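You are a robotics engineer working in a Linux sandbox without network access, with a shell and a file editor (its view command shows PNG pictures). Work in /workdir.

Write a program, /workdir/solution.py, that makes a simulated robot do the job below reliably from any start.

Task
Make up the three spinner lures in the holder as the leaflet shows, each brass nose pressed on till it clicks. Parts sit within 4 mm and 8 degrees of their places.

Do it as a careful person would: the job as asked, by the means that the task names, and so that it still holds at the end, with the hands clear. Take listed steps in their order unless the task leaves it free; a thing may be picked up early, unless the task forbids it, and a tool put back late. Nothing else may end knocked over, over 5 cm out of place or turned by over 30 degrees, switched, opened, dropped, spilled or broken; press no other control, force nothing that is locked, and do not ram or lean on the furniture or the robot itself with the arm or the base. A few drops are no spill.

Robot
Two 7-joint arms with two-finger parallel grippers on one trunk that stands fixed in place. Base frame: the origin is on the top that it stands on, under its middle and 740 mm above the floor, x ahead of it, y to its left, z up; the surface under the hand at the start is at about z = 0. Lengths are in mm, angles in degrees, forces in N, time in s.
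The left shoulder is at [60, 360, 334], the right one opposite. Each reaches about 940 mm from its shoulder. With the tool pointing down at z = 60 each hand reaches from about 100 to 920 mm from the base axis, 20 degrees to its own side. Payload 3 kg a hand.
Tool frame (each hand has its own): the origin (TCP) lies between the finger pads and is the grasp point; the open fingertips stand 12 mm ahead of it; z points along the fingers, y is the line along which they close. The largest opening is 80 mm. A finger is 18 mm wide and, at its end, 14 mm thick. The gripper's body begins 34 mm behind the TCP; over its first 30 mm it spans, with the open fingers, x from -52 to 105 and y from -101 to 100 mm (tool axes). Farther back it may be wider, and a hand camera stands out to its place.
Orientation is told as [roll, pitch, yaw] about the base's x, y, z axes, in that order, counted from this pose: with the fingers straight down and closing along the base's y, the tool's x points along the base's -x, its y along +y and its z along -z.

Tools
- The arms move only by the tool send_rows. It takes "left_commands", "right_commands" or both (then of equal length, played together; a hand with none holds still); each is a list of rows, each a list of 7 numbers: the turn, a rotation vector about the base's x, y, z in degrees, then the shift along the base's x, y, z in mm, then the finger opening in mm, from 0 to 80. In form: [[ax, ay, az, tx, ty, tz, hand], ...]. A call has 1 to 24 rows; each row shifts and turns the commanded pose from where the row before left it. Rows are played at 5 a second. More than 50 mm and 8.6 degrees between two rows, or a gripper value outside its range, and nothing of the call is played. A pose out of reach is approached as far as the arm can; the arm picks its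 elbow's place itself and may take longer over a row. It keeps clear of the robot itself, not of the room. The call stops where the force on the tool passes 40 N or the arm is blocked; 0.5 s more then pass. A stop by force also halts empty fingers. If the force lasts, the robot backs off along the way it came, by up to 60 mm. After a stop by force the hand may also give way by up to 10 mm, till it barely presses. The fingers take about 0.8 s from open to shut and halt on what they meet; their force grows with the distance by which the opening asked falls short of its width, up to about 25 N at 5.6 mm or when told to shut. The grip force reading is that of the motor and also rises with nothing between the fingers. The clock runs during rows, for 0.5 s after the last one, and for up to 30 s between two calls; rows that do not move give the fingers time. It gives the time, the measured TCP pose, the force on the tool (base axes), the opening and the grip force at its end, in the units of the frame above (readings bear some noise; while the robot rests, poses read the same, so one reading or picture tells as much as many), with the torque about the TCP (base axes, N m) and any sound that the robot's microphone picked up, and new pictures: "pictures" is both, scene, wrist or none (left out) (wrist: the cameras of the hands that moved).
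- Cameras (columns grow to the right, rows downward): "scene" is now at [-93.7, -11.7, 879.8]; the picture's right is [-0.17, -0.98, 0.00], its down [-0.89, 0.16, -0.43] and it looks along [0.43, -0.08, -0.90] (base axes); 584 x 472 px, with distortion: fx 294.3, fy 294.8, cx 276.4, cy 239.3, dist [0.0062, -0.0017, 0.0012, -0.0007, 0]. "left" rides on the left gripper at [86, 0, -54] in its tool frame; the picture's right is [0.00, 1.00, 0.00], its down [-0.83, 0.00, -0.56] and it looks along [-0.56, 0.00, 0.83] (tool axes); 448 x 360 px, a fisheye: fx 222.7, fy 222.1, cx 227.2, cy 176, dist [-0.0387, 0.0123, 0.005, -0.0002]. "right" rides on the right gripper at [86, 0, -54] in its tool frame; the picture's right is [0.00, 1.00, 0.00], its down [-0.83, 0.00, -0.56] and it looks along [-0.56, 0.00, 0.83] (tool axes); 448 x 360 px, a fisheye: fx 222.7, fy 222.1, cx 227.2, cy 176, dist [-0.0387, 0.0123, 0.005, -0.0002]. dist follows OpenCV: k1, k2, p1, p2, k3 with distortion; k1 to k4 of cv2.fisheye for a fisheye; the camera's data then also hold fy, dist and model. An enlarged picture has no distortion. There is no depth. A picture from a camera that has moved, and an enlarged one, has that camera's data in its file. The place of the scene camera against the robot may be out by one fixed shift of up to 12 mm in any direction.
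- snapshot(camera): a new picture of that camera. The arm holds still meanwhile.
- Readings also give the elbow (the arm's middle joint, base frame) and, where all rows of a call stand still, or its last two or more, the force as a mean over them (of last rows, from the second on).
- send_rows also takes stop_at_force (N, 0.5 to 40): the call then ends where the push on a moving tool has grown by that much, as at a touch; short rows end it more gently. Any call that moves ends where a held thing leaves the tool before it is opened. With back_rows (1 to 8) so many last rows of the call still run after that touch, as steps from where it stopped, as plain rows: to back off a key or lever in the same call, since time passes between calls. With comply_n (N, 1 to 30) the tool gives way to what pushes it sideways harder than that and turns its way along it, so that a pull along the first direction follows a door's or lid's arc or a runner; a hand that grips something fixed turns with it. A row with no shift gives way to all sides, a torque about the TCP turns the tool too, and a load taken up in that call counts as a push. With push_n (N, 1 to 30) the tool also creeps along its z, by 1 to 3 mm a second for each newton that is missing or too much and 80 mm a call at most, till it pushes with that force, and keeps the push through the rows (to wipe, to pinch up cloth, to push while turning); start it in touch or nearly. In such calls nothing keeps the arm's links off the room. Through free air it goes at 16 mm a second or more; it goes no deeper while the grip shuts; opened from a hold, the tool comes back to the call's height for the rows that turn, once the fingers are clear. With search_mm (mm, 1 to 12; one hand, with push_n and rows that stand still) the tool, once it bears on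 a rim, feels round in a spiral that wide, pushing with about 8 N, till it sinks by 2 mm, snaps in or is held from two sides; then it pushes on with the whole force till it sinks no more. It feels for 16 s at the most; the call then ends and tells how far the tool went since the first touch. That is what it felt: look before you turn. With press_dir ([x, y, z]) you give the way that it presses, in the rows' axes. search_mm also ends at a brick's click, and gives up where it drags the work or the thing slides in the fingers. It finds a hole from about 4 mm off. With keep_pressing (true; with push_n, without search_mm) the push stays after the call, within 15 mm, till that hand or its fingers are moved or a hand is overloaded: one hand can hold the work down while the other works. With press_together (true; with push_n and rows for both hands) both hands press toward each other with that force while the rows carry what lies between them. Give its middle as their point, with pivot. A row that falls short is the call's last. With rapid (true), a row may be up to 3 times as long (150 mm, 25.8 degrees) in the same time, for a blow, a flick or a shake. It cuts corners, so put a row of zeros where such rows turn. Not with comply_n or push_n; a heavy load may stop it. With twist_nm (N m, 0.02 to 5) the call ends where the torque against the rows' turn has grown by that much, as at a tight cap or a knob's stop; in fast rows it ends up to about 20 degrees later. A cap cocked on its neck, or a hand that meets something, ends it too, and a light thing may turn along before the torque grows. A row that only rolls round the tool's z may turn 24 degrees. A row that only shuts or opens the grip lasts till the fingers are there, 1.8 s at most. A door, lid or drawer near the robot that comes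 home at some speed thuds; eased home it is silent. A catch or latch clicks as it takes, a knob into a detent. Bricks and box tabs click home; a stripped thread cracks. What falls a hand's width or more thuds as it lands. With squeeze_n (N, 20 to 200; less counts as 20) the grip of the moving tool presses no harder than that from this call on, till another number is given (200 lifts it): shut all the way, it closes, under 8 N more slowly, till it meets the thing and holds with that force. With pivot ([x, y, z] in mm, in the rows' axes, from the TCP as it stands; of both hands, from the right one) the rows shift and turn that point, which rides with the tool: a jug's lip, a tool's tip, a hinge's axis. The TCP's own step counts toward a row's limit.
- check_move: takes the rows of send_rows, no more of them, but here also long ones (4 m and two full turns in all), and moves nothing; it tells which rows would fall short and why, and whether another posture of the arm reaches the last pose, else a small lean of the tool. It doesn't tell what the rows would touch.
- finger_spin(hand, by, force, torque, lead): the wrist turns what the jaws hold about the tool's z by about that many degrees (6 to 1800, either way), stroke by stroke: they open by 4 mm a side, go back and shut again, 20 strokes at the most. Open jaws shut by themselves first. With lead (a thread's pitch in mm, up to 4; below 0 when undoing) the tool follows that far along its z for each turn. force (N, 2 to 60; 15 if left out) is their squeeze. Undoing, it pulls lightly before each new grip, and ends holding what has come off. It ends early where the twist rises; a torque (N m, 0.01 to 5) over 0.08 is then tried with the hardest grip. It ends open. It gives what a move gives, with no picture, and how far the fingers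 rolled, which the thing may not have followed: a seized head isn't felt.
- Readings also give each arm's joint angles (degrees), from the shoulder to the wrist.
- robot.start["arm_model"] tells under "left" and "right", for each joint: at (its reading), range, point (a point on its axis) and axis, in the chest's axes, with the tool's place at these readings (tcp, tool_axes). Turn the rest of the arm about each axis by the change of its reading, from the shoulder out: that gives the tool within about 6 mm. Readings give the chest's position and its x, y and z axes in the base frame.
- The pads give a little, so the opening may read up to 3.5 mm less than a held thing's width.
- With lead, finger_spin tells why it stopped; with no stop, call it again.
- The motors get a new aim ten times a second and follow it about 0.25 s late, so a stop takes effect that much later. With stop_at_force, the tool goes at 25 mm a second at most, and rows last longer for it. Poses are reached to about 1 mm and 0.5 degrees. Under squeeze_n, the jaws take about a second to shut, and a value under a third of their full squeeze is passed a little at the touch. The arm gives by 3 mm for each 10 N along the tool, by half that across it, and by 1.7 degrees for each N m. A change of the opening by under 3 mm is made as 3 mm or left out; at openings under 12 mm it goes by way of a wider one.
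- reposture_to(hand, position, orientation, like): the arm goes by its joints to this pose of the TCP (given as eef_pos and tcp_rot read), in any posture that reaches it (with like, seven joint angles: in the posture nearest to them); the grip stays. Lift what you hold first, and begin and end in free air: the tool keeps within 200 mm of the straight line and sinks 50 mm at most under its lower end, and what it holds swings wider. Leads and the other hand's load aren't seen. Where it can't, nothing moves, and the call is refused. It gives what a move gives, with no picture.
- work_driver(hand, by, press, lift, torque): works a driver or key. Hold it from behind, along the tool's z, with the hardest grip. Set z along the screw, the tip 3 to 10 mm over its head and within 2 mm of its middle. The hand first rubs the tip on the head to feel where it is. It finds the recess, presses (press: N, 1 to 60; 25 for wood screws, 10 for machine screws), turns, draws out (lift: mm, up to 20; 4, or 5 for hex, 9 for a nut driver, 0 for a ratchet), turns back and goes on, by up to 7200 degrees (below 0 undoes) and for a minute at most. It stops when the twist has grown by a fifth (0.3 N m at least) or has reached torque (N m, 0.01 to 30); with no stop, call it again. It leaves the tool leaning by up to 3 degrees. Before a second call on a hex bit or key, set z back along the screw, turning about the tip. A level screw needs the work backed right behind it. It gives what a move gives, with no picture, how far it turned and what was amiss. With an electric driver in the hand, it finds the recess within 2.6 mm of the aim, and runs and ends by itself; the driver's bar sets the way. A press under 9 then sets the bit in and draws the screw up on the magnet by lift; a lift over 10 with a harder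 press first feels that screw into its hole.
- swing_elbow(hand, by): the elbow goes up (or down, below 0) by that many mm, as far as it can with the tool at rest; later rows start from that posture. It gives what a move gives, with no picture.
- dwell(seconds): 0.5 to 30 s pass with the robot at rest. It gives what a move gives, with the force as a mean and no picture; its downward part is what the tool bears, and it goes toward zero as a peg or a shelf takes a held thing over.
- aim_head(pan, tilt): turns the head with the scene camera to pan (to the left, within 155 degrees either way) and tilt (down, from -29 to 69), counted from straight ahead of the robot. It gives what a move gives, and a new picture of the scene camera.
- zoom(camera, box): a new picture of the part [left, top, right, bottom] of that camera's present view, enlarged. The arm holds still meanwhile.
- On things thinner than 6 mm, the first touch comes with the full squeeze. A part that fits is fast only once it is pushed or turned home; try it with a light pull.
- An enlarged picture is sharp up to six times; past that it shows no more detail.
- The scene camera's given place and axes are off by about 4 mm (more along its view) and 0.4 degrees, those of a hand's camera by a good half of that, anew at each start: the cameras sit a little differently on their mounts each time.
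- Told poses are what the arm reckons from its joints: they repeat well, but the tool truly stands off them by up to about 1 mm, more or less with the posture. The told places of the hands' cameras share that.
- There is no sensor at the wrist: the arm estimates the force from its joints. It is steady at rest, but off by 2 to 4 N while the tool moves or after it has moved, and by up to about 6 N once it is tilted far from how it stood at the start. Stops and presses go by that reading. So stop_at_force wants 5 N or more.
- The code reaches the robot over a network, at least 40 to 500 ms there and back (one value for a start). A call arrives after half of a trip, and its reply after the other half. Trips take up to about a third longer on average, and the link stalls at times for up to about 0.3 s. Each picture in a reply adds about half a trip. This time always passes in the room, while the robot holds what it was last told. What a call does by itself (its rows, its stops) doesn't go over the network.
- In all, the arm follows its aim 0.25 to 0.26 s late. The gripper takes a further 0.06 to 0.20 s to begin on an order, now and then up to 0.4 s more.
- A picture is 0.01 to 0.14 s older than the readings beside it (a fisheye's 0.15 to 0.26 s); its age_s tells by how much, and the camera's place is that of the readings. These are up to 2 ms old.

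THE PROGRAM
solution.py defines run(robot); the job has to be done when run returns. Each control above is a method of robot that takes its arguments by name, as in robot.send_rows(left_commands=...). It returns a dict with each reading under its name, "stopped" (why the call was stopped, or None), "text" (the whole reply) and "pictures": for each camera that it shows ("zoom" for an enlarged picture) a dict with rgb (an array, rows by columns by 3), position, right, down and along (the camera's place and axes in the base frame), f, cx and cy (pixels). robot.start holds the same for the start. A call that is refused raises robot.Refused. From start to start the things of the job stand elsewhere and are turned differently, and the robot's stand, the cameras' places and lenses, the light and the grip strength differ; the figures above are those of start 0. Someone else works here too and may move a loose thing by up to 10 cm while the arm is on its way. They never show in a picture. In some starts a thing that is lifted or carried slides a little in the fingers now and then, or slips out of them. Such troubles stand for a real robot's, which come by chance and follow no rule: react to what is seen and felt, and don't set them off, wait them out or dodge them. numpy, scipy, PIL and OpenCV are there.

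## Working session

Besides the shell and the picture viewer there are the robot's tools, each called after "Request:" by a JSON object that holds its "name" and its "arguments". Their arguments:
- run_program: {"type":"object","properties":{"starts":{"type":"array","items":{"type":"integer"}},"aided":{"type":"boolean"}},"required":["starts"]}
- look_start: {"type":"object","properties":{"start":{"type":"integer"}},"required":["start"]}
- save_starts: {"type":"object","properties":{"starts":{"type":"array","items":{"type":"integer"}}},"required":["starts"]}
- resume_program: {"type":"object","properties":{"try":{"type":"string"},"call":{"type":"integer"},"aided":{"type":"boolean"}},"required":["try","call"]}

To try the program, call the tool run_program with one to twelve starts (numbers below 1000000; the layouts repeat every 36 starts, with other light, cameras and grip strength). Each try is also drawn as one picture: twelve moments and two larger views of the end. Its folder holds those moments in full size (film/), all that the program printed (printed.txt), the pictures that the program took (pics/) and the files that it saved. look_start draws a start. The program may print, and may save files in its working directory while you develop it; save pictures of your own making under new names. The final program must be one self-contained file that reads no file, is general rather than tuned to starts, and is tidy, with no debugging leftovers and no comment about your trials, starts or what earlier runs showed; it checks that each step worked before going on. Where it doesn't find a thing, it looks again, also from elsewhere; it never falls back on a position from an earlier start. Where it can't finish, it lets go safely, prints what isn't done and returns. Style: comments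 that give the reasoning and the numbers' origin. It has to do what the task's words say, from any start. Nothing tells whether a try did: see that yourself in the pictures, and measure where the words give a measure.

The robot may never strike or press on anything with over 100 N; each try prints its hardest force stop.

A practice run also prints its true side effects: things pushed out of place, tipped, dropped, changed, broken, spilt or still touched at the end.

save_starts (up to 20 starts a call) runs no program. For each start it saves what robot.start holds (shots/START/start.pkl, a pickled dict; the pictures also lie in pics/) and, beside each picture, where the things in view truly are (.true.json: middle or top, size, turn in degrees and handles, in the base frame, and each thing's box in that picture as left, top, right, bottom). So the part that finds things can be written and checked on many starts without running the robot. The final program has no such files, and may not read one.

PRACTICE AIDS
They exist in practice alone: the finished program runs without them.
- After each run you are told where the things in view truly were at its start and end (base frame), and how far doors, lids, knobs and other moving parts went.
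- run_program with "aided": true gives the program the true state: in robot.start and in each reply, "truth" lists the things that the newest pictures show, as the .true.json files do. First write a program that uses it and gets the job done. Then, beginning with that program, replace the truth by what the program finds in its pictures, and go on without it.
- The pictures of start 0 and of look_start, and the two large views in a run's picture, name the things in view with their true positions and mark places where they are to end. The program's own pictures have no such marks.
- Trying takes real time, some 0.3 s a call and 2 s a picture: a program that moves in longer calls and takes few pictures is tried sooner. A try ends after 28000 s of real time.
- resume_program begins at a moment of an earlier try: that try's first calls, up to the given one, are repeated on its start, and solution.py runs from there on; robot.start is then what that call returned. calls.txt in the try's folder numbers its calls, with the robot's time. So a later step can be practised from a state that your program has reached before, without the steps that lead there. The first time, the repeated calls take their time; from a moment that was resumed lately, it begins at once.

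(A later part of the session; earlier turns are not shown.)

```bash
cd /workdir; cat src/g_bench.py src/h_know.py
```

```text
# ---------------------------------------------------------------------------------------------
# The bench
# ---------------------------------------------------------------------------------------------

def best_rectangle(image, length, width, yaws):
    """Column, row and turn of the rectangle (in pixels) that stands out most from its border."""
    reach = int(np.hypot(length, width) / 2) + 8
    x, y = np.meshgrid(*[np.arange(-reach, reach + 1.0)] * 2)
    best = []
    for yaw in yaws:
        edge = beside(block((0, 0), yaw, length, width, 0), np.dstack([x, y]))
        inner, border = edge < 0, (edge > 0) & (edge < 6)
        scores = cv2.filter2D(image, -1, (inner / inner.sum() - border / border.sum()).astype(np.float32))
        _, score, _, (column, row) = cv2.minMaxLoc(scores)
        best.append((score, column, row, yaw))
    return max(best)


def shadow(obstacle, eye, z):
    """Points that span what an obstacle hides from a camera, on the level z."""
    x, y, cos, sin, half_length, half_width, rounding, top = obstacle
    corners = cuboid(2 * half_length, 2 * half_width, min(top, 0.7 * eye[2])) @ [[cos, sin, 0], [-sin, cos, 0], [0, 0, 1]]
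    corners = (corners[:, None] + circle(rounding + 2, 0, (x, y), sides=12)).reshape(-1, 3)
    return eye + (corners - eye) * (eye[2] - z) / (eye[2] - corners[:, 2:])


class Bench:
    """Where the large things stand. `inward` points at the wall, `along` runs beside it."""

    def __init__(self, robot):
        self.robot = robot
        # The robot stands on the bench at 45 degrees to the wall, its head turned to the work.
        self.side = 1 if robot.start["head pan, tilt"][0] < 0 else -1
        self.inward, self.along = heading(45 * self.side), heading(-45 * self.side)
        self.camera_error = np.zeros(6)
        self.tiles, self.boards, self.holder, self.rack, self.leaflet = [], [], None, None, None

    def spot(self, inward, along, z=0.0):
        return np.multiply.outer(inward, self.inward) + np.multiply.outer(along, self.along) + z * UP

    def photograph(self):
        """Cover the reach of both arms with enlarged pictures of the head camera."""
        whole = Picture(self.robot.aim_head(pan=-30 * self.side, tilt=62)["pictures"]["scene"])
        boxes = [whole.box_round(self.spot(inward, along), 175) for inward in (-20, 260) for along in (20, 280, 540, 800)]
        self.tiles = [Picture(self.robot.zoom(camera="scene", box=box)["pictures"]["zoom"]) for box in boxes]

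    @property
    def pictures(self):
        return [tile.corrected(self.camera_error) for tile in self.tiles]

    def uncorrected(self, place):
        """Where something that is seen at the place would be seen without the camera's correction."""
        raw, picture = self.tiles[0], self.pictures[0]
        return raw.eye + raw.axes @ picture.axes.T @ (place - picture.eye)

    def top_view(self, pictures, pitch, z, obstacles=()):
        """The pictures joined into a view from above, with the grey of the bench as 1 in each colour.

        Returns the view, where it is known, and the places of its pixels. What the obstacles hide
        is left out.
        """
        points = self.spot(*np.meshgrid(np.arange(-240, 500, pitch), np.arange(-130, 980, pitch), indexing="ij"), z)
        view, known = np.ones(points.shape, np.float32), np.zeros(points.shape[:2], bool)
        for picture in pictures:
            colours, inside = picture.sample(points)
            colours, inside = colours + np.float32(8), inside.astype(np.uint8)
            for obstacle in obstacles:
                hidden = (shadow(obstacle, picture.eye, z) - points[0, 0]) @ np.c_[self.along, self.inward] / pitch
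                cv2.fillConvexPoly(inside, cv2.convexHull(np.round(hidden).astype(np.int32)), 0)
            shared, new = (inside > 0) & known, (inside > 0) & ~known
            if new.any():
                # Each picture has an exposure of its own.
                ratios = view[shared] / colours[shared] if shared.sum() > 100 else 1 / colours[new]
                view[new] = colours[new] * np.median(ratios, axis=0)
                known |= new
        if known.any():
            view[known] /= np.median(view[known], axis=0)
        return view, known, points

    def map(self):
        """Find the leaflet, the holder, the two boards and the rack."""
        pitch = 2.0
        view, _, points = self.top_view(self.pictures, pitch, 6)
        inward = points @ self.inward
        light = cv2.blur(view.min(axis=2), (3, 3))
        wood = (view[..., 0] > 1.5 * view[..., 2]).astype(np.float32)

        count, labels, stats, _ = cv2.connectedComponentsWithStats(((light > 1.3) & (inward > 200)).astype(np.uint8))
        paper = labels == 1 + np.argmax(stats[1:, cv2.CC_STAT_AREA]) if count > 1 else labels < 0
        if paper.sum() * pitch ** 2 < 8000:
            raise Setback("the leaflet is not to be seen")
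        # Its foot is the longest side of its outline that faces the robot.
        hull = cv2.approxPolyDP(cv2.convexHull(cv2.findNonZero(paper.astype(np.uint8))), 2, True)[:, 0]
        sides = [(a, b) for a, b in zip(hull, np.roll(hull, -1, axis=0)) if b[0] > a[0]]
        a, b = (points[row, column] for column, row in max(sides, key=lambda ends: ends[1][0] - ends[0][0]))
        self.leaflet = at_height((a + b) / 2, 0), unit(b - a)
        behind = (points - self.leaflet[0]) @ self.behind_leaflet > -6

        def find(shape, image, yaws):
            length, width, _ = np.ptp(shape.points, axis=0)
            score, column, row, yaw = best_rectangle(image, length / pitch, width / pitch, yaws)
            if score < 0.15:
                raise Setback(f"the {shape.name} is not to be seen")
            direction = np.cos(np.radians(yaw)) * self.along + np.sin(np.radians(yaw)) * self.inward
            fit = self.measure(Fit(shape, at_height(points[row, column], 0), turn(yaw_of(direction) * UP)))
            image[beside(self.outline(fit), points) < 4] = image.min()
            return fit

        if self.holder is None:
            self.holder = find(HOLDER, np.where(behind | (inward < -40), 1, np.clip(light, 1, 1.6)), range(-6, 7, 3))
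        wood[behind] = 0
        self.boards = [find(BOARD, wood, range(-90, 90, 3)) for _ in range(2)]
        self.rack = find(RACK, wood, range(-90, 90, 3))

    def measure(self, guess):
        """Fit a thing that stands flat on the bench in the head camera's pictures."""
        pictures = sorted(self.pictures, key=lambda p: np.abs(p.project(guess.middle) - np.array(p.rgb.shape[1::-1]) / 2).max())[:2]
        guesses = [replace(guess, axes=turn(yaw * UP) @ guess.axes) for yaw in (-3, -1.5, 0, 1.5, 3)]
        return refine(scan(guesses, pictures, lattice(18, 1), blur=1.5)[0], pictures, (3, 3, 0), (0, 0, 2))

    @property
    def behind_leaflet(self):
        return self.side * np.cross(UP, self.leaflet[1])

    @staticmethod
    def outline(fit):
        return block(fit.place, yaw_of(fit.axes[:, 0]), *np.ptp(fit.shape.points, axis=0))

    def ground(self, place):
        return BOARD_TOP * any(beside(self.outline(board), place) < 0 for board in self.boards)

    def robot_parts(self):
        """The wall, the head's mast with its foot, and the arms' bases."""
        return [block(self.spot(1050, 0), yaw_of(self.inward), 1000, 4000, 2000),
                post((0, 0), 52, 70), block((-15, 0), 0, 160, 42, 105, 6), block((-160, 0), 0, 240, 140, 130),
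                post((60, 360), 95, 420), post((60, -360), 95, 420)]

    def tall_things(self):
        """All that stands up from the bench, but for the boards."""
        if self.leaflet is None:
            # Not mapped yet: keep above the leaflet's height everywhere.
            return self.robot_parts() + [block(self.spot(250, 450), yaw_of(self.along), 1000, 700, 270)]
        things = self.robot_parts() + [self.outline(self.holder), self.outline(self.rack)]
        yaw = yaw_of(self.holder.axes[:, 0])
        for x in (-30, 30):
            # The holder's four lugs, with their bolts.
            things.append(block(self.holder.place + x * self.holder.axes[:, 0], yaw, 24, 92, 4))
            things += [post(self.holder.place + self.holder.axes @ [x, y, 0], 5, 6.5) for y in (-35, 35)]
        # The leaflet is a tent 420 wide, 193 deep and 265 high.
        foot, direction = self.leaflet
        for z in np.arange(0, 265, 26.5):
            things.append(block(foot + 96 * self.behind_leaflet, yaw_of(direction), 430, 197 - z * 193 / 265, z + 26.5))
        return things

    def obstacles(self):
        # The mast leans back from its foot, so it hides less of the bench than this post would.
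        things = self.tall_things() + [post((0, 0), 22, 1200)]
        for board in self.boards:
            things.append(self.outline(board))
            things += [post(board.place + board.axes @ [x, y, 0], 2, 18) for x in (-62, 0, 62) for y in (-36, 36)]
        return things

    def blobs(self, pictures, standing):
        """Places where something the size of a part stands out, with its strength, the plainest first.

        `standing` holds further obstacles that are to be left out of the pictures.
        """
        pitch = 1.5
        view, known, points = self.top_view(pictures, pitch, 8, self.tall_things() + standing)
        tone = np.log(cv2.GaussianBlur(view, (0, 0), 0.5))
        # What is hidden is taken for bare bench, as bright as the bench near by.
        bare = (known & (np.abs(tone[..., 0] - tone[..., 2]) < 0.15)).astype(np.float32)
        near = cv2.blur(tone * bare[..., None], (61, 61)) / (cv2.blur(bare, (61, 61))[..., None] + 1e-3)
        tone = np.where(known[..., None], tone, near)
        # Channels: brightness, and two of hue, which no shadow changes.
        tone = cv2.transform(tone, np.array([[0.6, 0.6, 0.6], [1.4, 0, -1.4], [0.8, -1.6, 0.8]]))
        # A part differs from what lies round it in every direction; the edge of a board does not.
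        yaws = [*range(0, 360, 20), *(yaw_of(board.axes[:, 0]) + k for board in self.boards for k in (0, 90, 180, 270))]
        contrast = np.full(known.shape, 0.6, np.float32)
        for yaw in yaws:
            differences = []
            for distance in (17, 30):
                column, row = distance / pitch * heading(yaw) @ np.c_[self.along, self.inward]
                step = tone - cv2.warpAffine(tone, np.float32([[1, 0, -column], [0, 1, -row]]), known.shape[::-1],
                                             borderMode=cv2.BORDER_REPLICATE)
                # Shadows take away up to about a quarter of the light.
                step[..., 0] = np.maximum(np.maximum(step[..., 0], 0), -0.7 * step[..., 0] - 0.25)
                differences.append(np.sqrt(cv2.transform(step ** 2, np.ones((1, 3)))))
            contrast = np.minimum(contrast, np.maximum(*differences))
        strength = cv2.GaussianBlur(np.maximum(contrast - 0.07, 0) * known, (0, 0), 4.5 / pitch)
        peaks = (strength == cv2.dilate(strength, np.ones((11, 11)))) & (strength > 0.05)
        return sorted(zip(strength[peaks], points[peaks]), key=lambda peak: -peak[0])


# ---------------------------------------------------------------------------------------------
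# Telling the parts apart
# ---------------------------------------------------------------------------------------------

SURE = 0.55  # a part that is there bears out 0.6 to 0.9 of its outline, clutter up to 0.45


def attitudes(shape, leaning):
    """Axes in which the shape rests on a flat top or, if `leaning`, against an edge as well."""
    # Each entry: roll about the shape's x, pitch about its y, and the yaws worth telling apart.
    if shape is PROPELLER:
        flat = [(0, 0, range(0, 180, 10)), (90, 0, range(0, 180, 10))]
        more = [(roll, pitch, range(0, 180, 10)) for roll, pitch in ((30, 0), (-30, 0))]
        more += [(roll, 18, range(0, 360, 10)) for roll in (0, 45, 90, 135)]
    elif shape is NOSE:
        flat = [(0, 0, range(0, 180, 15)), (0, 90, range(0, 360, 12))]
        more = [(0, pitch, range(0, 360, 12)) for pitch in (22, 45, 68, 112)]
    elif shape is BODY:
        flat = [(0, 0, [0]), (0, 90, range(0, 360, 5))]
        more = [(0, pitch, range(0, 360, 5)) for pitch in (70, 80, 98)]
    else:
        flat = [(0, 0, [0]), (0, 90, range(0, 180, 20))]
        more = [(0, pitch, range(0, 360, 30)) for pitch in (22, 45, 68)]
    return [turn(yaw * UP) @ turn([0, pitch, 0]) @ turn([roll, 0, 0])
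            for roll, pitch, yaws in flat + (more if leaning else []) for yaw in yaws]


def recognise(pictures, place, shapes, obstacles, reach=14):
    """The best fit of any of the shapes with its middle within `reach` of the place, or None."""
    hidden = covered_by(obstacles, place)

    def guesses(shape, middle, leaning):
        return [Fit(shape, middle - axes @ shape.middle, axes) for axes in attitudes(shape, leaning)]

    fits = []
    for shape in shapes:
        # A part's middle may be anywhere from 5 above the bench to 7 above the holder.
        rough = scan(guesses(shape, at_height(place, 17), False), pictures, lattice(reach, 1.2, range(-12, 16, 3)), 1.2)[0]
        if rough.share > 0.2:
            close = scan(guesses(shape, rough.middle, True), pictures, lattice(4, 0.8, range(-4, 5, 2)))
            close = close[:3] + [guess for guess in close[3:] if guess.tilt < 1][:1]
            close = [refine(guess, pictures, (2, 2, 2), (12, 12, 12), hidden=hidden) for guess in close]
            # A bead looks much the same from all sides; in doubt it stands as beads mostly do.
            fits.append(max(close, key=lambda fit: fit.share + 0.04 * (fit.tilt < 8)))
    # A straight edge can pass for a lying nose, but that nose would lie half inside something.
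    fits = [fit for fit in fits if fit.share > SURE and fit.length > 30
            and not any(beside(thing, fit.middle) < 2 and fit.middle[2] < thing[-1] for thing in obstacles)]
    if not fits:
        return None
    fit = max(fits, key=lambda fit: fit.evidence)
    if fit.shape not in (NOSE, BODY) and fit.tilt > 90:
        fit = fit.turned(180 * fit.axes[:, 0])  # beads and propellers are alike at both ends
    return coloured(settled(fit), pictures)


def find_standing(guesses, pictures, hidden, reach, heights=(0,), sway=1):
    """A thing that stands like a guess, give or take `sway` degrees, within `reach` and at one of the heights; or None."""
    rough = scan(guesses, pictures, lattice(reach, 0.8, heights), hidden=hidden)[0]
    fit = refine(rough, pictures, (2, 2, min(np.ptp(heights), 2)), (sway, sway, 5), hidden=hidden)
    return coloured(fit, pictures) if fit.share > SURE and fit.length > 15 else None


def find_hole(place, pictures):
    """The rim of the holder's hole that lies within 4 mm of the place, or None."""
    hole = refine(scan([Fit(HOLE, place, np.eye(3))], pictures, lattice(4, 0.5))[0], pictures, (2, 2, 0), (0, 0, 0))
    return hole if hole.share > 0.6 else None


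def settled(fit):
    """A fit that is all but upright or lying is exactly so, and rests on the nearest top."""
    for pitch in (0, 90):
        # The outline of a bead tells its tilt only to some 10 degrees.
        if abs(fit.tilt - pitch) < {BODY: 6, NOSE: 8}.get(fit.shape, 14):
            fit = fit.turned((fit.tilt - pitch) * unit(np.cross(fit.axes[:, 2], UP)))
    gaps = fit.points[:, 2].min() - LEVELS
    gap = gaps[np.abs(gaps).argmin()]
    return replace(fit, place=fit.place - gap * UP) if abs(gap) < 2.5 else fit


def tint_mismatch(rgb, surroundings, colour):
    rgb = np.asarray(rgb) + 4.0
    *hue, lightness = TINTS[colour]
    return np.sum((rgb / rgb.max() - hue) ** 2) + 0.03 * np.log(rgb.max() / (np.max(surroundings) + 4.0) / lightness) ** 2


def coloured(fit, pictures):
    inner, outer = [], []
    for picture in pictures:
        mask = np.zeros(picture.rgb.shape[:2], np.uint8)
        for solid in fit.shape.solids[:3 if fit.shape is PROPELLER else 1]:
            pixels = picture.project(fit.place + solid @ fit.axes.T)
            cv2.fillConvexPoly(mask, cv2.convexHull(np.round(pixels).astype(np.int32)), 1)
        inner.append(picture.rgb[cv2.erode(mask, np.ones((5, 5))) > 0])
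        outer.append(picture.rgb[mask == 0])
    grey = [[128, 128, 128]]  # stands in where the part lies outside the pictures
    inner, outer = (np.median(np.vstack([*pixels, grey]), axis=0) for pixels in (inner, outer))
    return replace(fit, mismatch={colour: tint_mismatch(inner, outer, colour) for colour in PALETTE[fit.shape]})


def footprints(fit):
    """Obstacles that stand for a part."""
    if fit.shape is BODY and fit.tilt < 20:
        # As thick as the body all the way up: a thin wire would pass between the hand's balls.
        wire = 90 * fit.axes[:, 2]
        return [block(fit.place + wire / 2, yaw_of(wire), np.hypot(*wire[:2]), 0, fit.points[:, 2].max(), 7.5)]
    things = []
    for points in [fit.place + solid @ fit.axes.T for solid in fit.shape.solids] if fit.shape is BODY else [fit.points]:
        middle, (length, width), yaw = cv2.minAreaRect(points[:, :2].astype(np.float32))
        rounding = 0.4 * min(length, width)
        things.append(block(middle, yaw, length - 2 * rounding, width - 2 * rounding, points[:, 2].max(), rounding))
    return things


def camera_error(sightings, spread, slack, places, guess=(), views=0):
    """Solve for a camera's error (see Picture.corrected) from where things showed in its pictures.

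    `sightings` holds (number of the view, picture, key, apparent place). places(unknowns) gives
    the true places by their keys, and `guess` starts those unknowns off. The error is expected to
    be as large as `spread`, and each of the `views` to be out by `slack` on its own.
    """
    def misfit(values):
        error, unknowns, shifts = np.split(values, [6, 6 + len(guess)])
        true, shifts = places(unknowns), shifts.reshape(-1, 3)
        misses = [(picture.corrected(error).project(true[key] + shifts[view]) - picture.project(apparent))
                  / picture.pixels_per_mm(apparent) for view, picture, key, apparent in sightings]
        return np.r_[error / spread, shifts.ravel() / slack, np.ravel(misses) / (slack / 3)]

    values = least_squares(misfit, np.r_[np.zeros(6), guess, np.zeros(3 * views)], loss="soft_l1", f_scale=2.0).x
    return values[:6], values[6:6 + len(guess)]
```

```bash
cd /workdir; cat src/i_scout.py
```

```text
# ---------------------------------------------------------------------------------------------
# Keeping track of where everything is
# ---------------------------------------------------------------------------------------------

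@dataclass(eq=False)
class Lure:
    mark: int                                  # index into MARKS
    hole: np.ndarray                           # the middle of its rim
    parts: dict = field(default_factory=dict)  # what sits on it so far, by shape
    clicked: bool = False
    doubtful: bool = False                     # whether a part may have got onto it unseen
    trouble: str = ""                          # why the work on it was given up


class Scout:
    """Knows the bench and the parts on it, and takes the arms there. One arm is out at a time."""

    def __init__(self, robot):
        self.bench = Bench(robot)
        near, far = ("right", "left")[::self.bench.side]
        # Parked like this, the arms are out of each other's way and of the head camera's view.
        self.arms = [Arm(robot, far, [32, -42, 0, 135, 0, 87, 0], self.bench.spot(130, 290, 250)),
                     Arm(robot, near, [-60, -10, 0, 125, 0, 65, 0], self.bench.spot(130, 560, 250))]
        self.active = None
        self.parts, self.lures = [], []
        self.unsure = []     # obstacles for bodies that may stand about unmeasured
        self.blanks = []     # places where a close look found nothing
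        self.clues = []      # places near which a part has gone missing
        self.sightings = []  # (place by a hand camera, place by the uncorrected head camera)

    def placed(self):
        return [fit for lure in self.lures for fit in lure.parts.values()]

    def obstacles(self, arm=None, without=()):
        things = self.bench.obstacles() + self.unsure
        things += [thing for fit in self.parts + self.placed() if fit not in without for thing in footprints(fit)]
        for other in self.arms:
            if arm not in (None, other):
                things += [post(other.base, 100, 750), post(other.home_place, 120, 900)]
        return things

    def park(self):
        if self.active:
            self.active.travel(self.obstacles(self.active), self.active.home)
            self.active = None

    def go(self, poses, load=()):
        """Bring an arm above the cheapest of the poses that it finds a way to, and return that."""
        poses = [pose for pose in poses if np.isfinite(pose.cost)]
        for _ in range(min(len(poses), 6)):
            pose = min(poses, key=lambda pose: pose.price)
            if pose.arm is not self.active:
                self.park()
                self.active = pose.arm
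            try:
                pose.arm.travel(self.obstacles(pose.arm), pose.posture, load)
                return pose
            except Setback:
                pose.shun()
                poses.remove(pose)
        raise Setback("no arm finds a way there")

    def viewpoints(self, arm, place, yaws, tilts, distances, spread, subject=None):
        """Poses that aim the hand camera at the place, dearer the more of it is hidden from them."""
        grid = np.array(list(itertools.product(yaws, tilts, distances)), float)
        axes = np.array([tool_axes(yaw, tilt) for yaw, tilt, _ in grid])
        poses = arm.rate(self.obstacles(arm), place - axes[:, :, 2] * grid[:, 2:], axes, arm.gap,
                         shifts=[(0, y, 8) for y in np.linspace(-spread - 6, spread + 6, 5)])
        hidden, ring = covered_by(self.obstacles(without=[subject]), place), place + circle(9, 3, sides=6)[:6]
        for pose, (_, tilt, distance) in zip(poses, grid):
            if np.isfinite(pose.cost):
                eyes = [pose.place + pose.axes @ (arm.mount[0] + [0, side * spread, 0]) for side in (-1, 1)]
                pose.cost += 0.4 * distance + 0.2 * abs(tilt) + sum(60 * hidden(ring, eye).mean() for eye in eyes)
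                pose.cost += 0.04 * np.abs(pose.posture - arm.posture).sum()
        return poses

    def glance(self, place, reach, subject=None, like=None):
        """Two close pictures of a place, and the pose they were taken from.

        An arm's error changes with its posture, so what is to be gripped in the pose `like` is
        best measured from one much like it.
        """
        yaws = np.arange(0, 360, 30) + (yaw_of(like.axes[:, 1]) if like else 0)
        poses = [pose for arm in ([like.arm] if like else self.arms)
                 for pose in self.viewpoints(arm, place, yaws, (-15, 0, 15, 30, 45), (55, 85, 125), 28, subject)]
        for pose in poses if like else ():
            pose.cost += 0.25 * np.abs(pose.posture - like.posture).sum()
        pose = self.go(poses)
        try:
            return pose.arm.look_twice(place, reach, 28), pose
        except Setback:
            pose.shun()
            raise

    def set_up(self):
        """Map the bench, set the cameras right on the holder and read its marks."""
        bench = self.bench
        if not bench.tiles:
            for arm in self.arms:
                arm.move(at_height(arm.place, max(arm.place[2], 400)), step=45)
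                arm.set_fingers(30)
                arm.travel(bench.obstacles(), arm.home)
        self.park()
        bench.photograph()
        bench.map()
        self.unsure = [block(bench.rack.place, yaw_of(bench.rack.axes[:, 0]), 2 * RACK_PITCH, 0, WIRE_TIP, 20)]
        apparent = bench.uncorrected(at_height(bench.holder.place, HOLDER_TOP))
        pictures = [picture for arm in self.arms[::-1] for picture in self.calibrate(arm)]
        self.sightings = [(at_height(bench.holder.place, HOLDER_TOP), apparent)]
        self.correct_head()
        self.read_marks(pictures)

    def calibrate(self, arm):
        """Find a hand camera's error, and the holder's place, from views of the holes from all round."""
        holder, pictures, sightings = self.bench.holder, [], []
        middle, arm.camera_error = at_height(holder.place, HOLDER_TOP), np.zeros(6)
        for yaw in yaw_of(self.bench.inward) + np.arange(0, 360, 60):
            try:
                self.go(self.viewpoints(arm, middle, yaw + np.array([-15, 0, 15]), (-25, -12, 0, 15, 30), (60, 90), 0))
            except Setback:
                continue
            pictures.append(arm.look(middle, 85))
            guesses = [Fit(HOLES, holder.place, turn(change * UP) @ holder.axes) for change in (-1.5, 0, 1.5)]
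            row = scan(guesses, pictures[-1:], lattice(24, 1), blur=1.2)[0]
            for k in (-1, 0, 1):
                hole = find_hole(row.place + row.axes @ [k * HOLE_PITCH, 0, HOLDER_TOP], pictures[-1:])
                if hole:
                    sightings.append((len(pictures) - 1, pictures[-1], k, hole.place))
        if len(sightings) < 7:
            raise Setback(f"the {arm.side} camera does not see the holder's holes")

        def holes(pose):
            return {k: at_height(pose, HOLDER_TOP) + k * HOLE_PITCH * heading(pose[2]) for k in (-1, 0, 1)}

        # The mounts are out by some 2.5 mm and 0.25 degrees, the arm by 0.35 mm from view to view.
        arm.camera_error, pose = camera_error(sightings, np.repeat([2.5, 0.25], 3), 0.35, holes,
                                              [*holder.place[:2], yaw_of(holder.axes[:, 0])], len(pictures))
        self.bench.holder = Fit(HOLDER, at_height(pose, 0), turn(pose[2] * UP))
        return [picture.corrected(arm.camera_error) for picture in pictures]

    def correct_head(self):
        """Set the head camera right by what the hand cameras have measured, and map the bench anew."""
        places = [place for place, _ in self.sightings]
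        sightings = [(index, self.bench.tiles[0], index, apparent) for index, (_, apparent) in enumerate(self.sightings)]
        self.bench.camera_error, _ = camera_error(sightings, np.repeat([8, 0.4], 3), 1.2, lambda _: places, views=len(places))
        self.bench.map()

    def read_marks(self, pictures):
        """Each hole has a coloured mark below it, on the holder's front."""
        holder, mismatch = self.bench.holder, np.zeros((3, 3))
        holes = [holder.place + holder.axes @ [k * HOLE_PITCH, 0, HOLDER_TOP] for k in (-1, 0, 1)]
        front = -np.sign(holder.axes[:, 1] @ self.bench.inward) * holder.axes[:, 1]
        patch = 24 * front + np.array([[holder.axes @ [x, 0, z] for x in (-6, 0, 6)] for z in (-14, -12, -10)])
        for picture, (column, hole) in itertools.product(pictures, enumerate(holes)):
            colours, inside = picture.sample(hole + patch)
            if inside.all() and unit(picture.eye - hole - patch[1, 1]) @ front > 0.2:
                rgb, surroundings = (np.median(pixels, axis=(0, 1)) for pixels in (colours, picture.rgb))
                mismatch[:, column] += [tint_mismatch(rgb, surroundings, colour) for colour in MARKS]
        if not mismatch.all():
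            raise Setback("the holder's marks are not to be seen")
        self.lures = [Lure(mark, holes[column]) for mark, column in zip(*linear_sum_assignment(mismatch))]

    def inspect(self, place, shapes, subject=None, like=None):
        """Look closely at a place, and list what is found there in place of `subject`.

        With no shapes given, the place is the foot of a standing body.
        """
        obstacles = self.obstacles(without=[subject])
        if shapes:
            pictures, pose = self.glance(place, 36, subject, like)
            fit = recognise(pictures, place, shapes, obstacles)
        else:
            pictures, pose = self.glance(place + 45 * UP, 55, subject, like)
            hidden = covered_by([self.bench.outline(self.bench.rack)], place)
            # The rack's holes are wide enough for a body to lean by 15 degrees.
            leans = [np.zeros(3)] + [lean * heading(yaw) for lean in (9, 14) for yaw in range(0, 360, 15)]
            fit = find_standing([Fit(BODY, place, turn(lean)) for lean in leans], pictures, hidden, 14, sway=2)
            fit = fit and settled(fit)
        if fit is None:
            pose.shun()  # so that a second look comes from elsewhere
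        self.parts = [part for part in self.parts if part is not subject
                      and not (fit and level_distance(part.middle, fit.middle) < 8)] + [fit] * bool(fit)
        return fit

    def remeasure(self, part, like=None):
        standing = part.shape is BODY and part.tilt < 20
        fit = self.inspect(*((part.place, []) if standing else (part.middle, [part.shape])), part, like)
        if fit is None:
            self.unsure += [post(part.place, 30, WIRE_TIP)] * standing
            self.clues.append(part.middle)
            raise Setback(f"the {part.shape.name} is no longer where it was")
        return fit

    def lacking(self, shape):
        """The lures that still wait for such a part."""
        return [lure for lure in self.lures if shape not in lure.parts and not lure.trouble]

    def missing(self):
        return [shape for shape in SEAT if sum(part.shape is shape for part in self.parts) < len(self.lacking(shape))]

    def take_stock(self):
        """Measure the bodies in the rack, then whatever stands out in the head camera's pictures."""
        rack = self.bench.rack
        slots = [rack.place + rack.axes @ [k * RACK_PITCH, 0, RACK_FLOOR] for k in (-1, 0, 1)]
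        slots = [slot for slot in slots if all(level_distance(slot, part.place) > 12 for part in self.parts)]
        for slot in slots:
            if BODY in self.missing():
                self.unsure = [post(other, 25, WIRE_TIP) for other in slots]
                self.inspect(slot, [])
        self.follow(self.bench.pictures)

    def follow(self, pictures, from_head=True):
        """Inspect the blobs in the pictures that no known part explains, until nothing is missing."""
        standing = [thing for fit in self.parts + self.placed() if fit.points[:, 2].max() > 45 for thing in footprints(fit)]
        leads = [(strength - 0.2 * sum(level_distance(place, blank) < 10 for blank in self.blanks), place)
                 for strength, place in self.bench.blobs(pictures, standing)]
        # Blobs over 0.3 are parts, and are taken in one pass along the bench; weaker ones may be.
        for strength, place in sorted(leads, key=lambda lead: (-min(lead[0], 0.3), lead[1] @ self.bench.along)):
            missing = self.missing()
            if BODY not in missing:
                self.unsure = []
            if not missing or strength < 0:
                break
            if any(beside(thing, place) < 6 for part in self.parts for thing in footprints(part)):
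                continue
            try:
                fit = self.inspect(place, [shape for shape in SEAT if shape is not BODY or BODY in missing])
            except Setback:
                fit = None
            if fit is None:
                self.blanks.append(place)
            elif from_head:
                self.sightings.append((fit.middle, self.bench.uncorrected(place)))
        if BODY not in self.missing():
            self.unsure = []

    def survey(self):
        self.park()
        self.bench.photograph()
        self.bench.map()
        self.take_stock()

    def sweep(self, places):
        """Search round the places with the hand cameras, which see what is hidden from the head."""
        for place in places:
            if not self.missing():
                break
            try:
                pose = self.go([pose for arm in self.arms for pose in
                                self.viewpoints(arm, at_height(place, 8), range(0, 360, 45), (0, 20, 40), (200,), 0)])
                self.follow([pose.arm.look(at_height(place, 8), 135)], from_head=False)
            except Setback:
                continue

    def search_near(self):
        clues, self.clues = self.clues, []
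        self.sweep(clues[::-1])

    def search_everywhere(self):
        self.sweep([self.bench.spot(inward, along) for along in (400, 200, 600, 0, 800) for inward in (100, -100, 300)])

    def choices(self, shape, lure):
        """The known parts of that shape that have the lure's colour, the one seen last first."""
        wanted = [PALETTE[shape][other.mark] for other in self.lacking(shape)]
        parts = [part for part in self.parts[::-1] if part.shape is shape]
        mismatch = np.reshape([part.mismatch[colour] for part in parts for colour in wanted], (len(parts), len(wanted)))
        colours = [part.colour for part in parts]
        if len(parts) >= len(wanted):
            # In a full set, the best sharing out is safer than one part's own best match.
            for row, column in zip(*linear_sum_assignment(mismatch)):
                colours[row] = wanted[column] if mismatch[row, column] < 0.1 else colours[row]
        return [part for part, colour in zip(parts, colours) if colour == PALETTE[shape][lure.mark]]

    def find(self, shape, lure):
        """The part of that shape for the lure. It is searched for if need be."""
        for search in (self.search_near, self.survey, self.search_everywhere):
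            if not self.choices(shape, lure):
                search()
        for part in self.choices(shape, lure):
            return part
        raise Hopeless(f"the {PALETTE[shape][lure.mark]} {shape.name} is nowhere to be seen")
```

```bash
cd /workdir; cat src/j_plan.py
```

```text
# ---------------------------------------------------------------------------------------------
# Planning grips
# ---------------------------------------------------------------------------------------------

YAWS = np.arange(0, 360, 15.0)
LIFT = 40.0   # a grip is come down on from this high: enough to draw a body from the rack
HOVER = 12.0  # a part's height over the wire or the hole while both are measured
AGAIN = 100   # the cost of having to handle a part once more

# Pads that reach over a part's core meet its sides at less than 25 degrees, and do not squirt it out.
CORES = {BODY: lathed((58, 0), (78, 0)), NOSE: lathed((2, 2.6), (12, 2.6)), PROPELLER: lathed((1, 2.2), (9, 2.2)),
         BIG_BEAD: lathed((2.5, 3.2), (11.5, 3.2)), SMALL_BEAD: lathed((1.7, 2.6), (9.3, 2.6))}


@dataclass(eq=False)
class Grip:
    held: Fit     # the part in the tool frame
    tilt: float
    opening: float
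    width: float  # of the part between the pads
    cost: float
    pose: Pose = None  # in which the part is taken

    @property
    def load(self):
        return [np.c_[self.held.points, np.full(len(self.held.points), 2.0)]]

    def tool_pose(self, part):
        axes = part.axes @ self.held.axes.T
        return part.place - axes @ self.held.place, axes

    def taking(self, part):
        return self.opening, *self.tool_pose(part), LIFT, self.cost

    @cached_property
    def likeness(self):
        """Equal for grips that hold the part alike, whichever side they come from."""
        held = self.held
        spin = np.abs(held.axes[1, :2]) * (held.shape in (PROPELLER, NOSE))
        return self.opening, *np.round(np.r_[held.place / 20, held.axes[:, 2], spin], 1)


def finger_reach(tilt):
    """Height of the TCP at which the fingers' lowest corner is 1.5 above the ground."""
    return 1.5 + 12 * np.cos(np.radians(tilt)) + 9 * abs(np.sin(np.radians(tilt)))


def stands(part):
    return part.tilt < (20 if part.shape is BODY else 1)


def holds(part, rough):
    """Ways to take a part: (point between the pads, yaw of the hand, width, cost).

    For threading it is held by its sides alone. If `rough`, any pinch will do that shifts it.
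    """
    def closing(point, direction, width, cost):
        return [(point, yaw_of(direction) + side, width, cost) for side in (90, -90)]

    shape, bore = part.shape, part.axes[:, 2]
    if not (rough or stands(part)):
        return []
    if shape is PROPELLER:
        # By the hub's sides, its ends or the blades' tips, whichever lie about level.
        ways = [way for k, width, cost in ((1, 10.8, 0), (2, 10, 15), (0, 42.6, 35))[:3 if rough else 1]
                if abs(part.axes[2, k]) < 0.6 for way in closing(part.middle, part.axes[:, k], width, cost)]
    else:
        # A lying nose is taken near its shoulder, so that its foot stands out beyond the fingers.
        height, width = {BODY: (68, 2.1), NOSE: (7 if stands(part) else 11.5, 12.7), BIG_BEAD: (7, 15.6), SMALL_BEAD: (5.5, 12.8)}[shape]
        point, length = part.place + height * bore, shape.points[:, 2].max()
        if part.tilt < 1:
            return [(point, yaw, width, 0) for yaw in YAWS]
        ways = closing(point, np.cross(UP, bore), width, 0)
        if rough and shape is not BODY and abs(bore[2]) < 0.45:
            ways += closing(part.place + length / 2 * bore, bore, length, 15)
    if rough and shape is not BODY:
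        # Taken askew, a part turns square to the pads or stays caught between its corners.
        for yaw in yaw_of(part.axes[:, 0] if shape is PROPELLER else bore) + YAWS:
            width = 2 * np.abs((part.points - part.middle) @ heading(yaw + 90)).max()
            ways.append((part.middle, yaw, width, 35 + 0.6 * width))
    return ways


def grips(part, rough, play=6, shift=0, rise=0, only=None):
    """The grips on a part for threading it or, if `rough`, for shifting it.

    `play` is left beside the part; the fingers are moved by `shift` along their pads and up by
    `rise`. `only` picks some out by their numbers.
    """
    ground, found = max(part.points[:, 2].min(), 0), []
    tilts = (-30, -24, -12, 0, 12, 24, 36, 45, 50) if rough else (-24, -12, 0, 12, 24)
    ways = list(itertools.product(holds(part, rough), tilts))
    for (point, yaw, width, cost), tilt in ways if only is None else [ways[k] for k in only]:
        z = max(point[2], ground + finger_reach(tilt))
        # The pads' lowest corner is to stay under a part that lies low.
        back = max(12 * np.sin(np.radians(tilt)) - 9 * np.cos(np.radians(tilt)), 0) * (z > point[2])
        held = part.seen_from(at_height(point, z + rise) + (back + shift) * heading(yaw), tool_axes(yaw, tilt))
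        # How far the pads, 18 wide and ending 12 ahead of the TCP, reach over the part's core.
        x, _, z = (held.place + CORES[part.shape] @ held.axes.T).T
        depth = np.minimum(9 - np.abs(x), 12 - z).max()
        cost += 0.3 * abs(tilt) + 3 * (6 - play) + 1.5 * abs(shift) + 2 * rise + 8 * max(4 - depth, 0)
        found.append(Grip(held, tilt, max(width + 2 * play, 13), width, cost if depth > 0.9 else np.inf))
    return found


def rated(arm, obstacles, moves):
    """A Pose for each (opening, place, axes, rise, extra cost). Equal poses are rated once."""
    if not moves:
        return []
    openings, places, axes, rises, extras = map(np.array, zip(*moves))
    keys = np.round(np.c_[openings, places, 30 * axes.reshape(-1, 9), rises] + 0.123)
    _, first, same = np.unique(keys, axis=0, return_index=True, return_inverse=True)
    poses = arm.rate(obstacles, places[first], axes[first], openings[first], rises[first])
    return [replace(poses[k], place=place, axes=own_axes, cost=poses[k].cost + extra)
            for k, place, own_axes, extra in zip(same.ravel(), places, axes, extras)]


def takings(arm, part, obstacles, rough):
    """The grips that the arm can take on the part where it is, best first."""
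    # Where the usual grip is tight, narrower and shifted ones are tried; for shifting a part also
    # shallow ones that pass over the holder's lugs or its bolts.
    variants = [(6, 0, 0), (3, 0, 0), (3, 4, 0), (3, -4, 0)]
    variants += [(2, shift, rise) for rise in (0, 3.8, 6.3) for shift in (0, 3.5, -3.5, 7, -7)] if rough else []
    found, tight = [], range(len(grips(part, rough)))
    for variant in variants:
        options = [(k, grip) for k, grip in zip(tight, grips(part, rough, *variant, only=tight)) if np.isfinite(grip.cost)]
        poses = rated(arm, obstacles, [grip.taking(part) for _, grip in options])
        found += [replace(grip, pose=pose) for (_, grip), pose in zip(options, poses) if np.isfinite(pose.cost)]
        tight = sorted(set(tight) - {k for (k, _), pose in zip(options, poses) if pose.room >= 4})
    return sorted(found, key=lambda grip: grip.pose.price)


def distinct(grips):
    """Of grips that hold the part alike, only the first."""
    return list({grip.likeness: grip for grip in grips[::-1]}.values())


def threadings(arm, grips, lure, holder, obstacles):
    """The ways to let go of the part on the lure, as pairs of a grip and a pose."""
    chosen, moves = [], []
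    for grip in distinct(grips):
        shape, seat = grip.held.shape, SEAT[grip.held.shape]
        entry = HOLDER_TOP if shape is BODY else WIRE_TIP
        # The leaflet draws blades and eyes in line with the holder.
        for yaw in yaw_of(holder.axes[:, 0]) + np.array([0, 180]) if shape in (PROPELLER, NOSE) else YAWS:
            place, axes = grip.tool_pose(Fit(shape, at_height(lure.hole, seat), turn(yaw * UP)))
            # Beads and propellers slide down by themselves. The palm is 34 behind the TCP and has
            # to stay above the wire's tip.
            least = max(WIRE_TIP - 28 - place[2], 1)
            for drop in [0] if shape in (BODY, NOSE) else [least, least + 10]:
                chosen.append(grip)
                moves.append((grip.opening, place + drop * UP, axes, entry + HOVER - seat - drop, drop))
    return [(grip, pose) for grip, pose in zip(chosen, rated(arm, obstacles, moves)) if np.isfinite(pose.cost)]


def landed(part, ground=0):
    """How a part comes to rest when let go. A body tips at 9 degrees, the others past 33."""
    if part.shape not in (NOSE, BODY) and part.tilt > 90:
        part = part.turned(180 * part.axes[:, 0])
    pitch = 0 if part.tilt < (3 if part.shape is BODY else 23) else 90
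    part = part.turned((part.tilt - pitch) * unit(np.cross(part.axes[:, 2], UP)))
    return replace(part, place=part.place + (ground - part.points[:, 2].min()) * UP)


def set_downs(grip):
    """Tilts at which the part can be put down: (tilt, the TCP's place from the spot at yaw 0, cost)."""
    held = grip.held
    bore = held.axes[:, 2] * (1 if held.shape in (NOSE, BODY) else -np.sign(held.axes[2, 2]))
    upright, options = np.degrees(np.arctan2(bore[0], -bore[2])), []
    # Past -30 the camera would meet the bench, past 50 the back of the hand.
    standing = {round(np.clip(upright, *span)) for span in ((-30, 50), (-24, 45), (-12, 24))}
    # What cannot be stood up is laid down much as it lay.
    lying = {grip.tilt, grip.tilt - np.clip(grip.tilt, -24, 24)}
    for tilt in standing | lying:
        carried = held.carried(np.zeros(3), tool_axes(0, tilt))
        resting = 0.3 - carried.points[:, 2].min()
        drop = max(finger_reach(tilt) - resting, 0)
        if stands(landed(carried)):
            options.append((tilt, at_height(-carried.middle, resting + drop), 1.2 * abs(tilt - upright) + 3 * drop))
        elif tilt in lying:
            options.append((tilt, at_height(-carried.middle, resting + drop), AGAIN + 3 * drop))
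    return options


def least_set_down(grip):
    return min(cost for _, _, cost in set_downs(grip))


def roominess(obstacles, places):
    """For each place on the bench or a board: 1 if a hand can take a part there from any side, 0 in an obstacle."""
    def wanted(obstacle):
        # Tall things are in the way of the palm and the camera, low ones of the fingers alone.
        rise = obstacle[-1] - places[:, 2]
        return np.select([rise > 33, rise > 8, rise > 1], [145, 60, 35], np.nan)

    return np.fmin.reduce([np.ones(len(places))] + [beside(obstacle, places) / wanted(obstacle) for obstacle in obstacles])


@dataclass(eq=False)
class Drag:
    """A part that leaves no room for a grip is drawn out under the shut fingertips."""
    pose: Pose  # in which they touch its top
    shift: np.ndarray


def drags(arm, part, obstacles, obstacles_then):
    """The arm's ways to drag a part to where there will be more room, with their prices."""
    core, ground = part.place + part.shape.solids[0] @ part.axes.T, part.points[:, 2].min()
    top = at_height(core[core[:, 2] > core[:, 2].max() - 1].mean(axis=0), core[:, 2].max())
    moves = []
    for yaw, tilt in itertools.product(YAWS, (-24, 0, 24, 45)):
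        axes = tool_axes(yaw, tilt)
        # Shut, the fingertips are 18 by 28. Upright they touch with their face, tilted with an edge.
        for x, y in itertools.product([-9 * np.sign(axes[2, 0])] if tilt else (0, -5, 5), (0, -7, 7)):
            moves.append((0, top - axes @ [x, y, 12], axes, LIFT, 0.6 * abs(tilt) + abs(x) + abs(y)))
    poses = sorted((pose for pose in rated(arm, obstacles, moves) if np.isfinite(pose.cost)), key=lambda pose: pose.price)[:40]

    # The part may slide along what it touches, but not into it.
    shifts = np.array([length * heading(yaw) for yaw in YAWS for length in (30, 55, 85)])
    swept = part.points[::2] + (shifts[:, None] * np.linspace(0, 1, 12)[:, None])[:, :, None]
    free = np.ones(len(shifts), bool)
    for obstacle in obstacles:
        if obstacle[-1] > ground + 1 and beside(obstacle, top) < 120:
            gaps = beside(obstacle, swept).min(axis=2)
            free &= gaps.min(axis=1) > min(gaps[0, 0] - 1, 1)
    shifts = shifts[free]
    costs = 100 * (1 - roominess(obstacles_then, at_height(top, ground) + shifts)) + 0.15 * np.linalg.norm(shifts, axis=1)
    plans = []
    for shift, cost in sorted(zip(shifts, costs - costs.min(initial=100)), key=lambda pair: pair[1])[:8]:
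        stages = rated(arm, obstacles, [(0, pose.place + share * shift, pose.axes, LIFT, 0) for pose in poses for share in (0.15, 0.35, 0.65, 1)])
        worst = np.reshape([stage.cost for stage in stages], (-1, 4)).max(axis=1)
        plans += [(pose.price + 0.5 * more + cost, Drag(pose, shift)) for pose, more in zip(poses, worst) if np.isfinite(more)]
    return plans


def best(plans):
    """The cheapest of pairs of a price and a plan."""
    return min(plans, key=lambda plan: plan[0], default=(np.inf, None))
```

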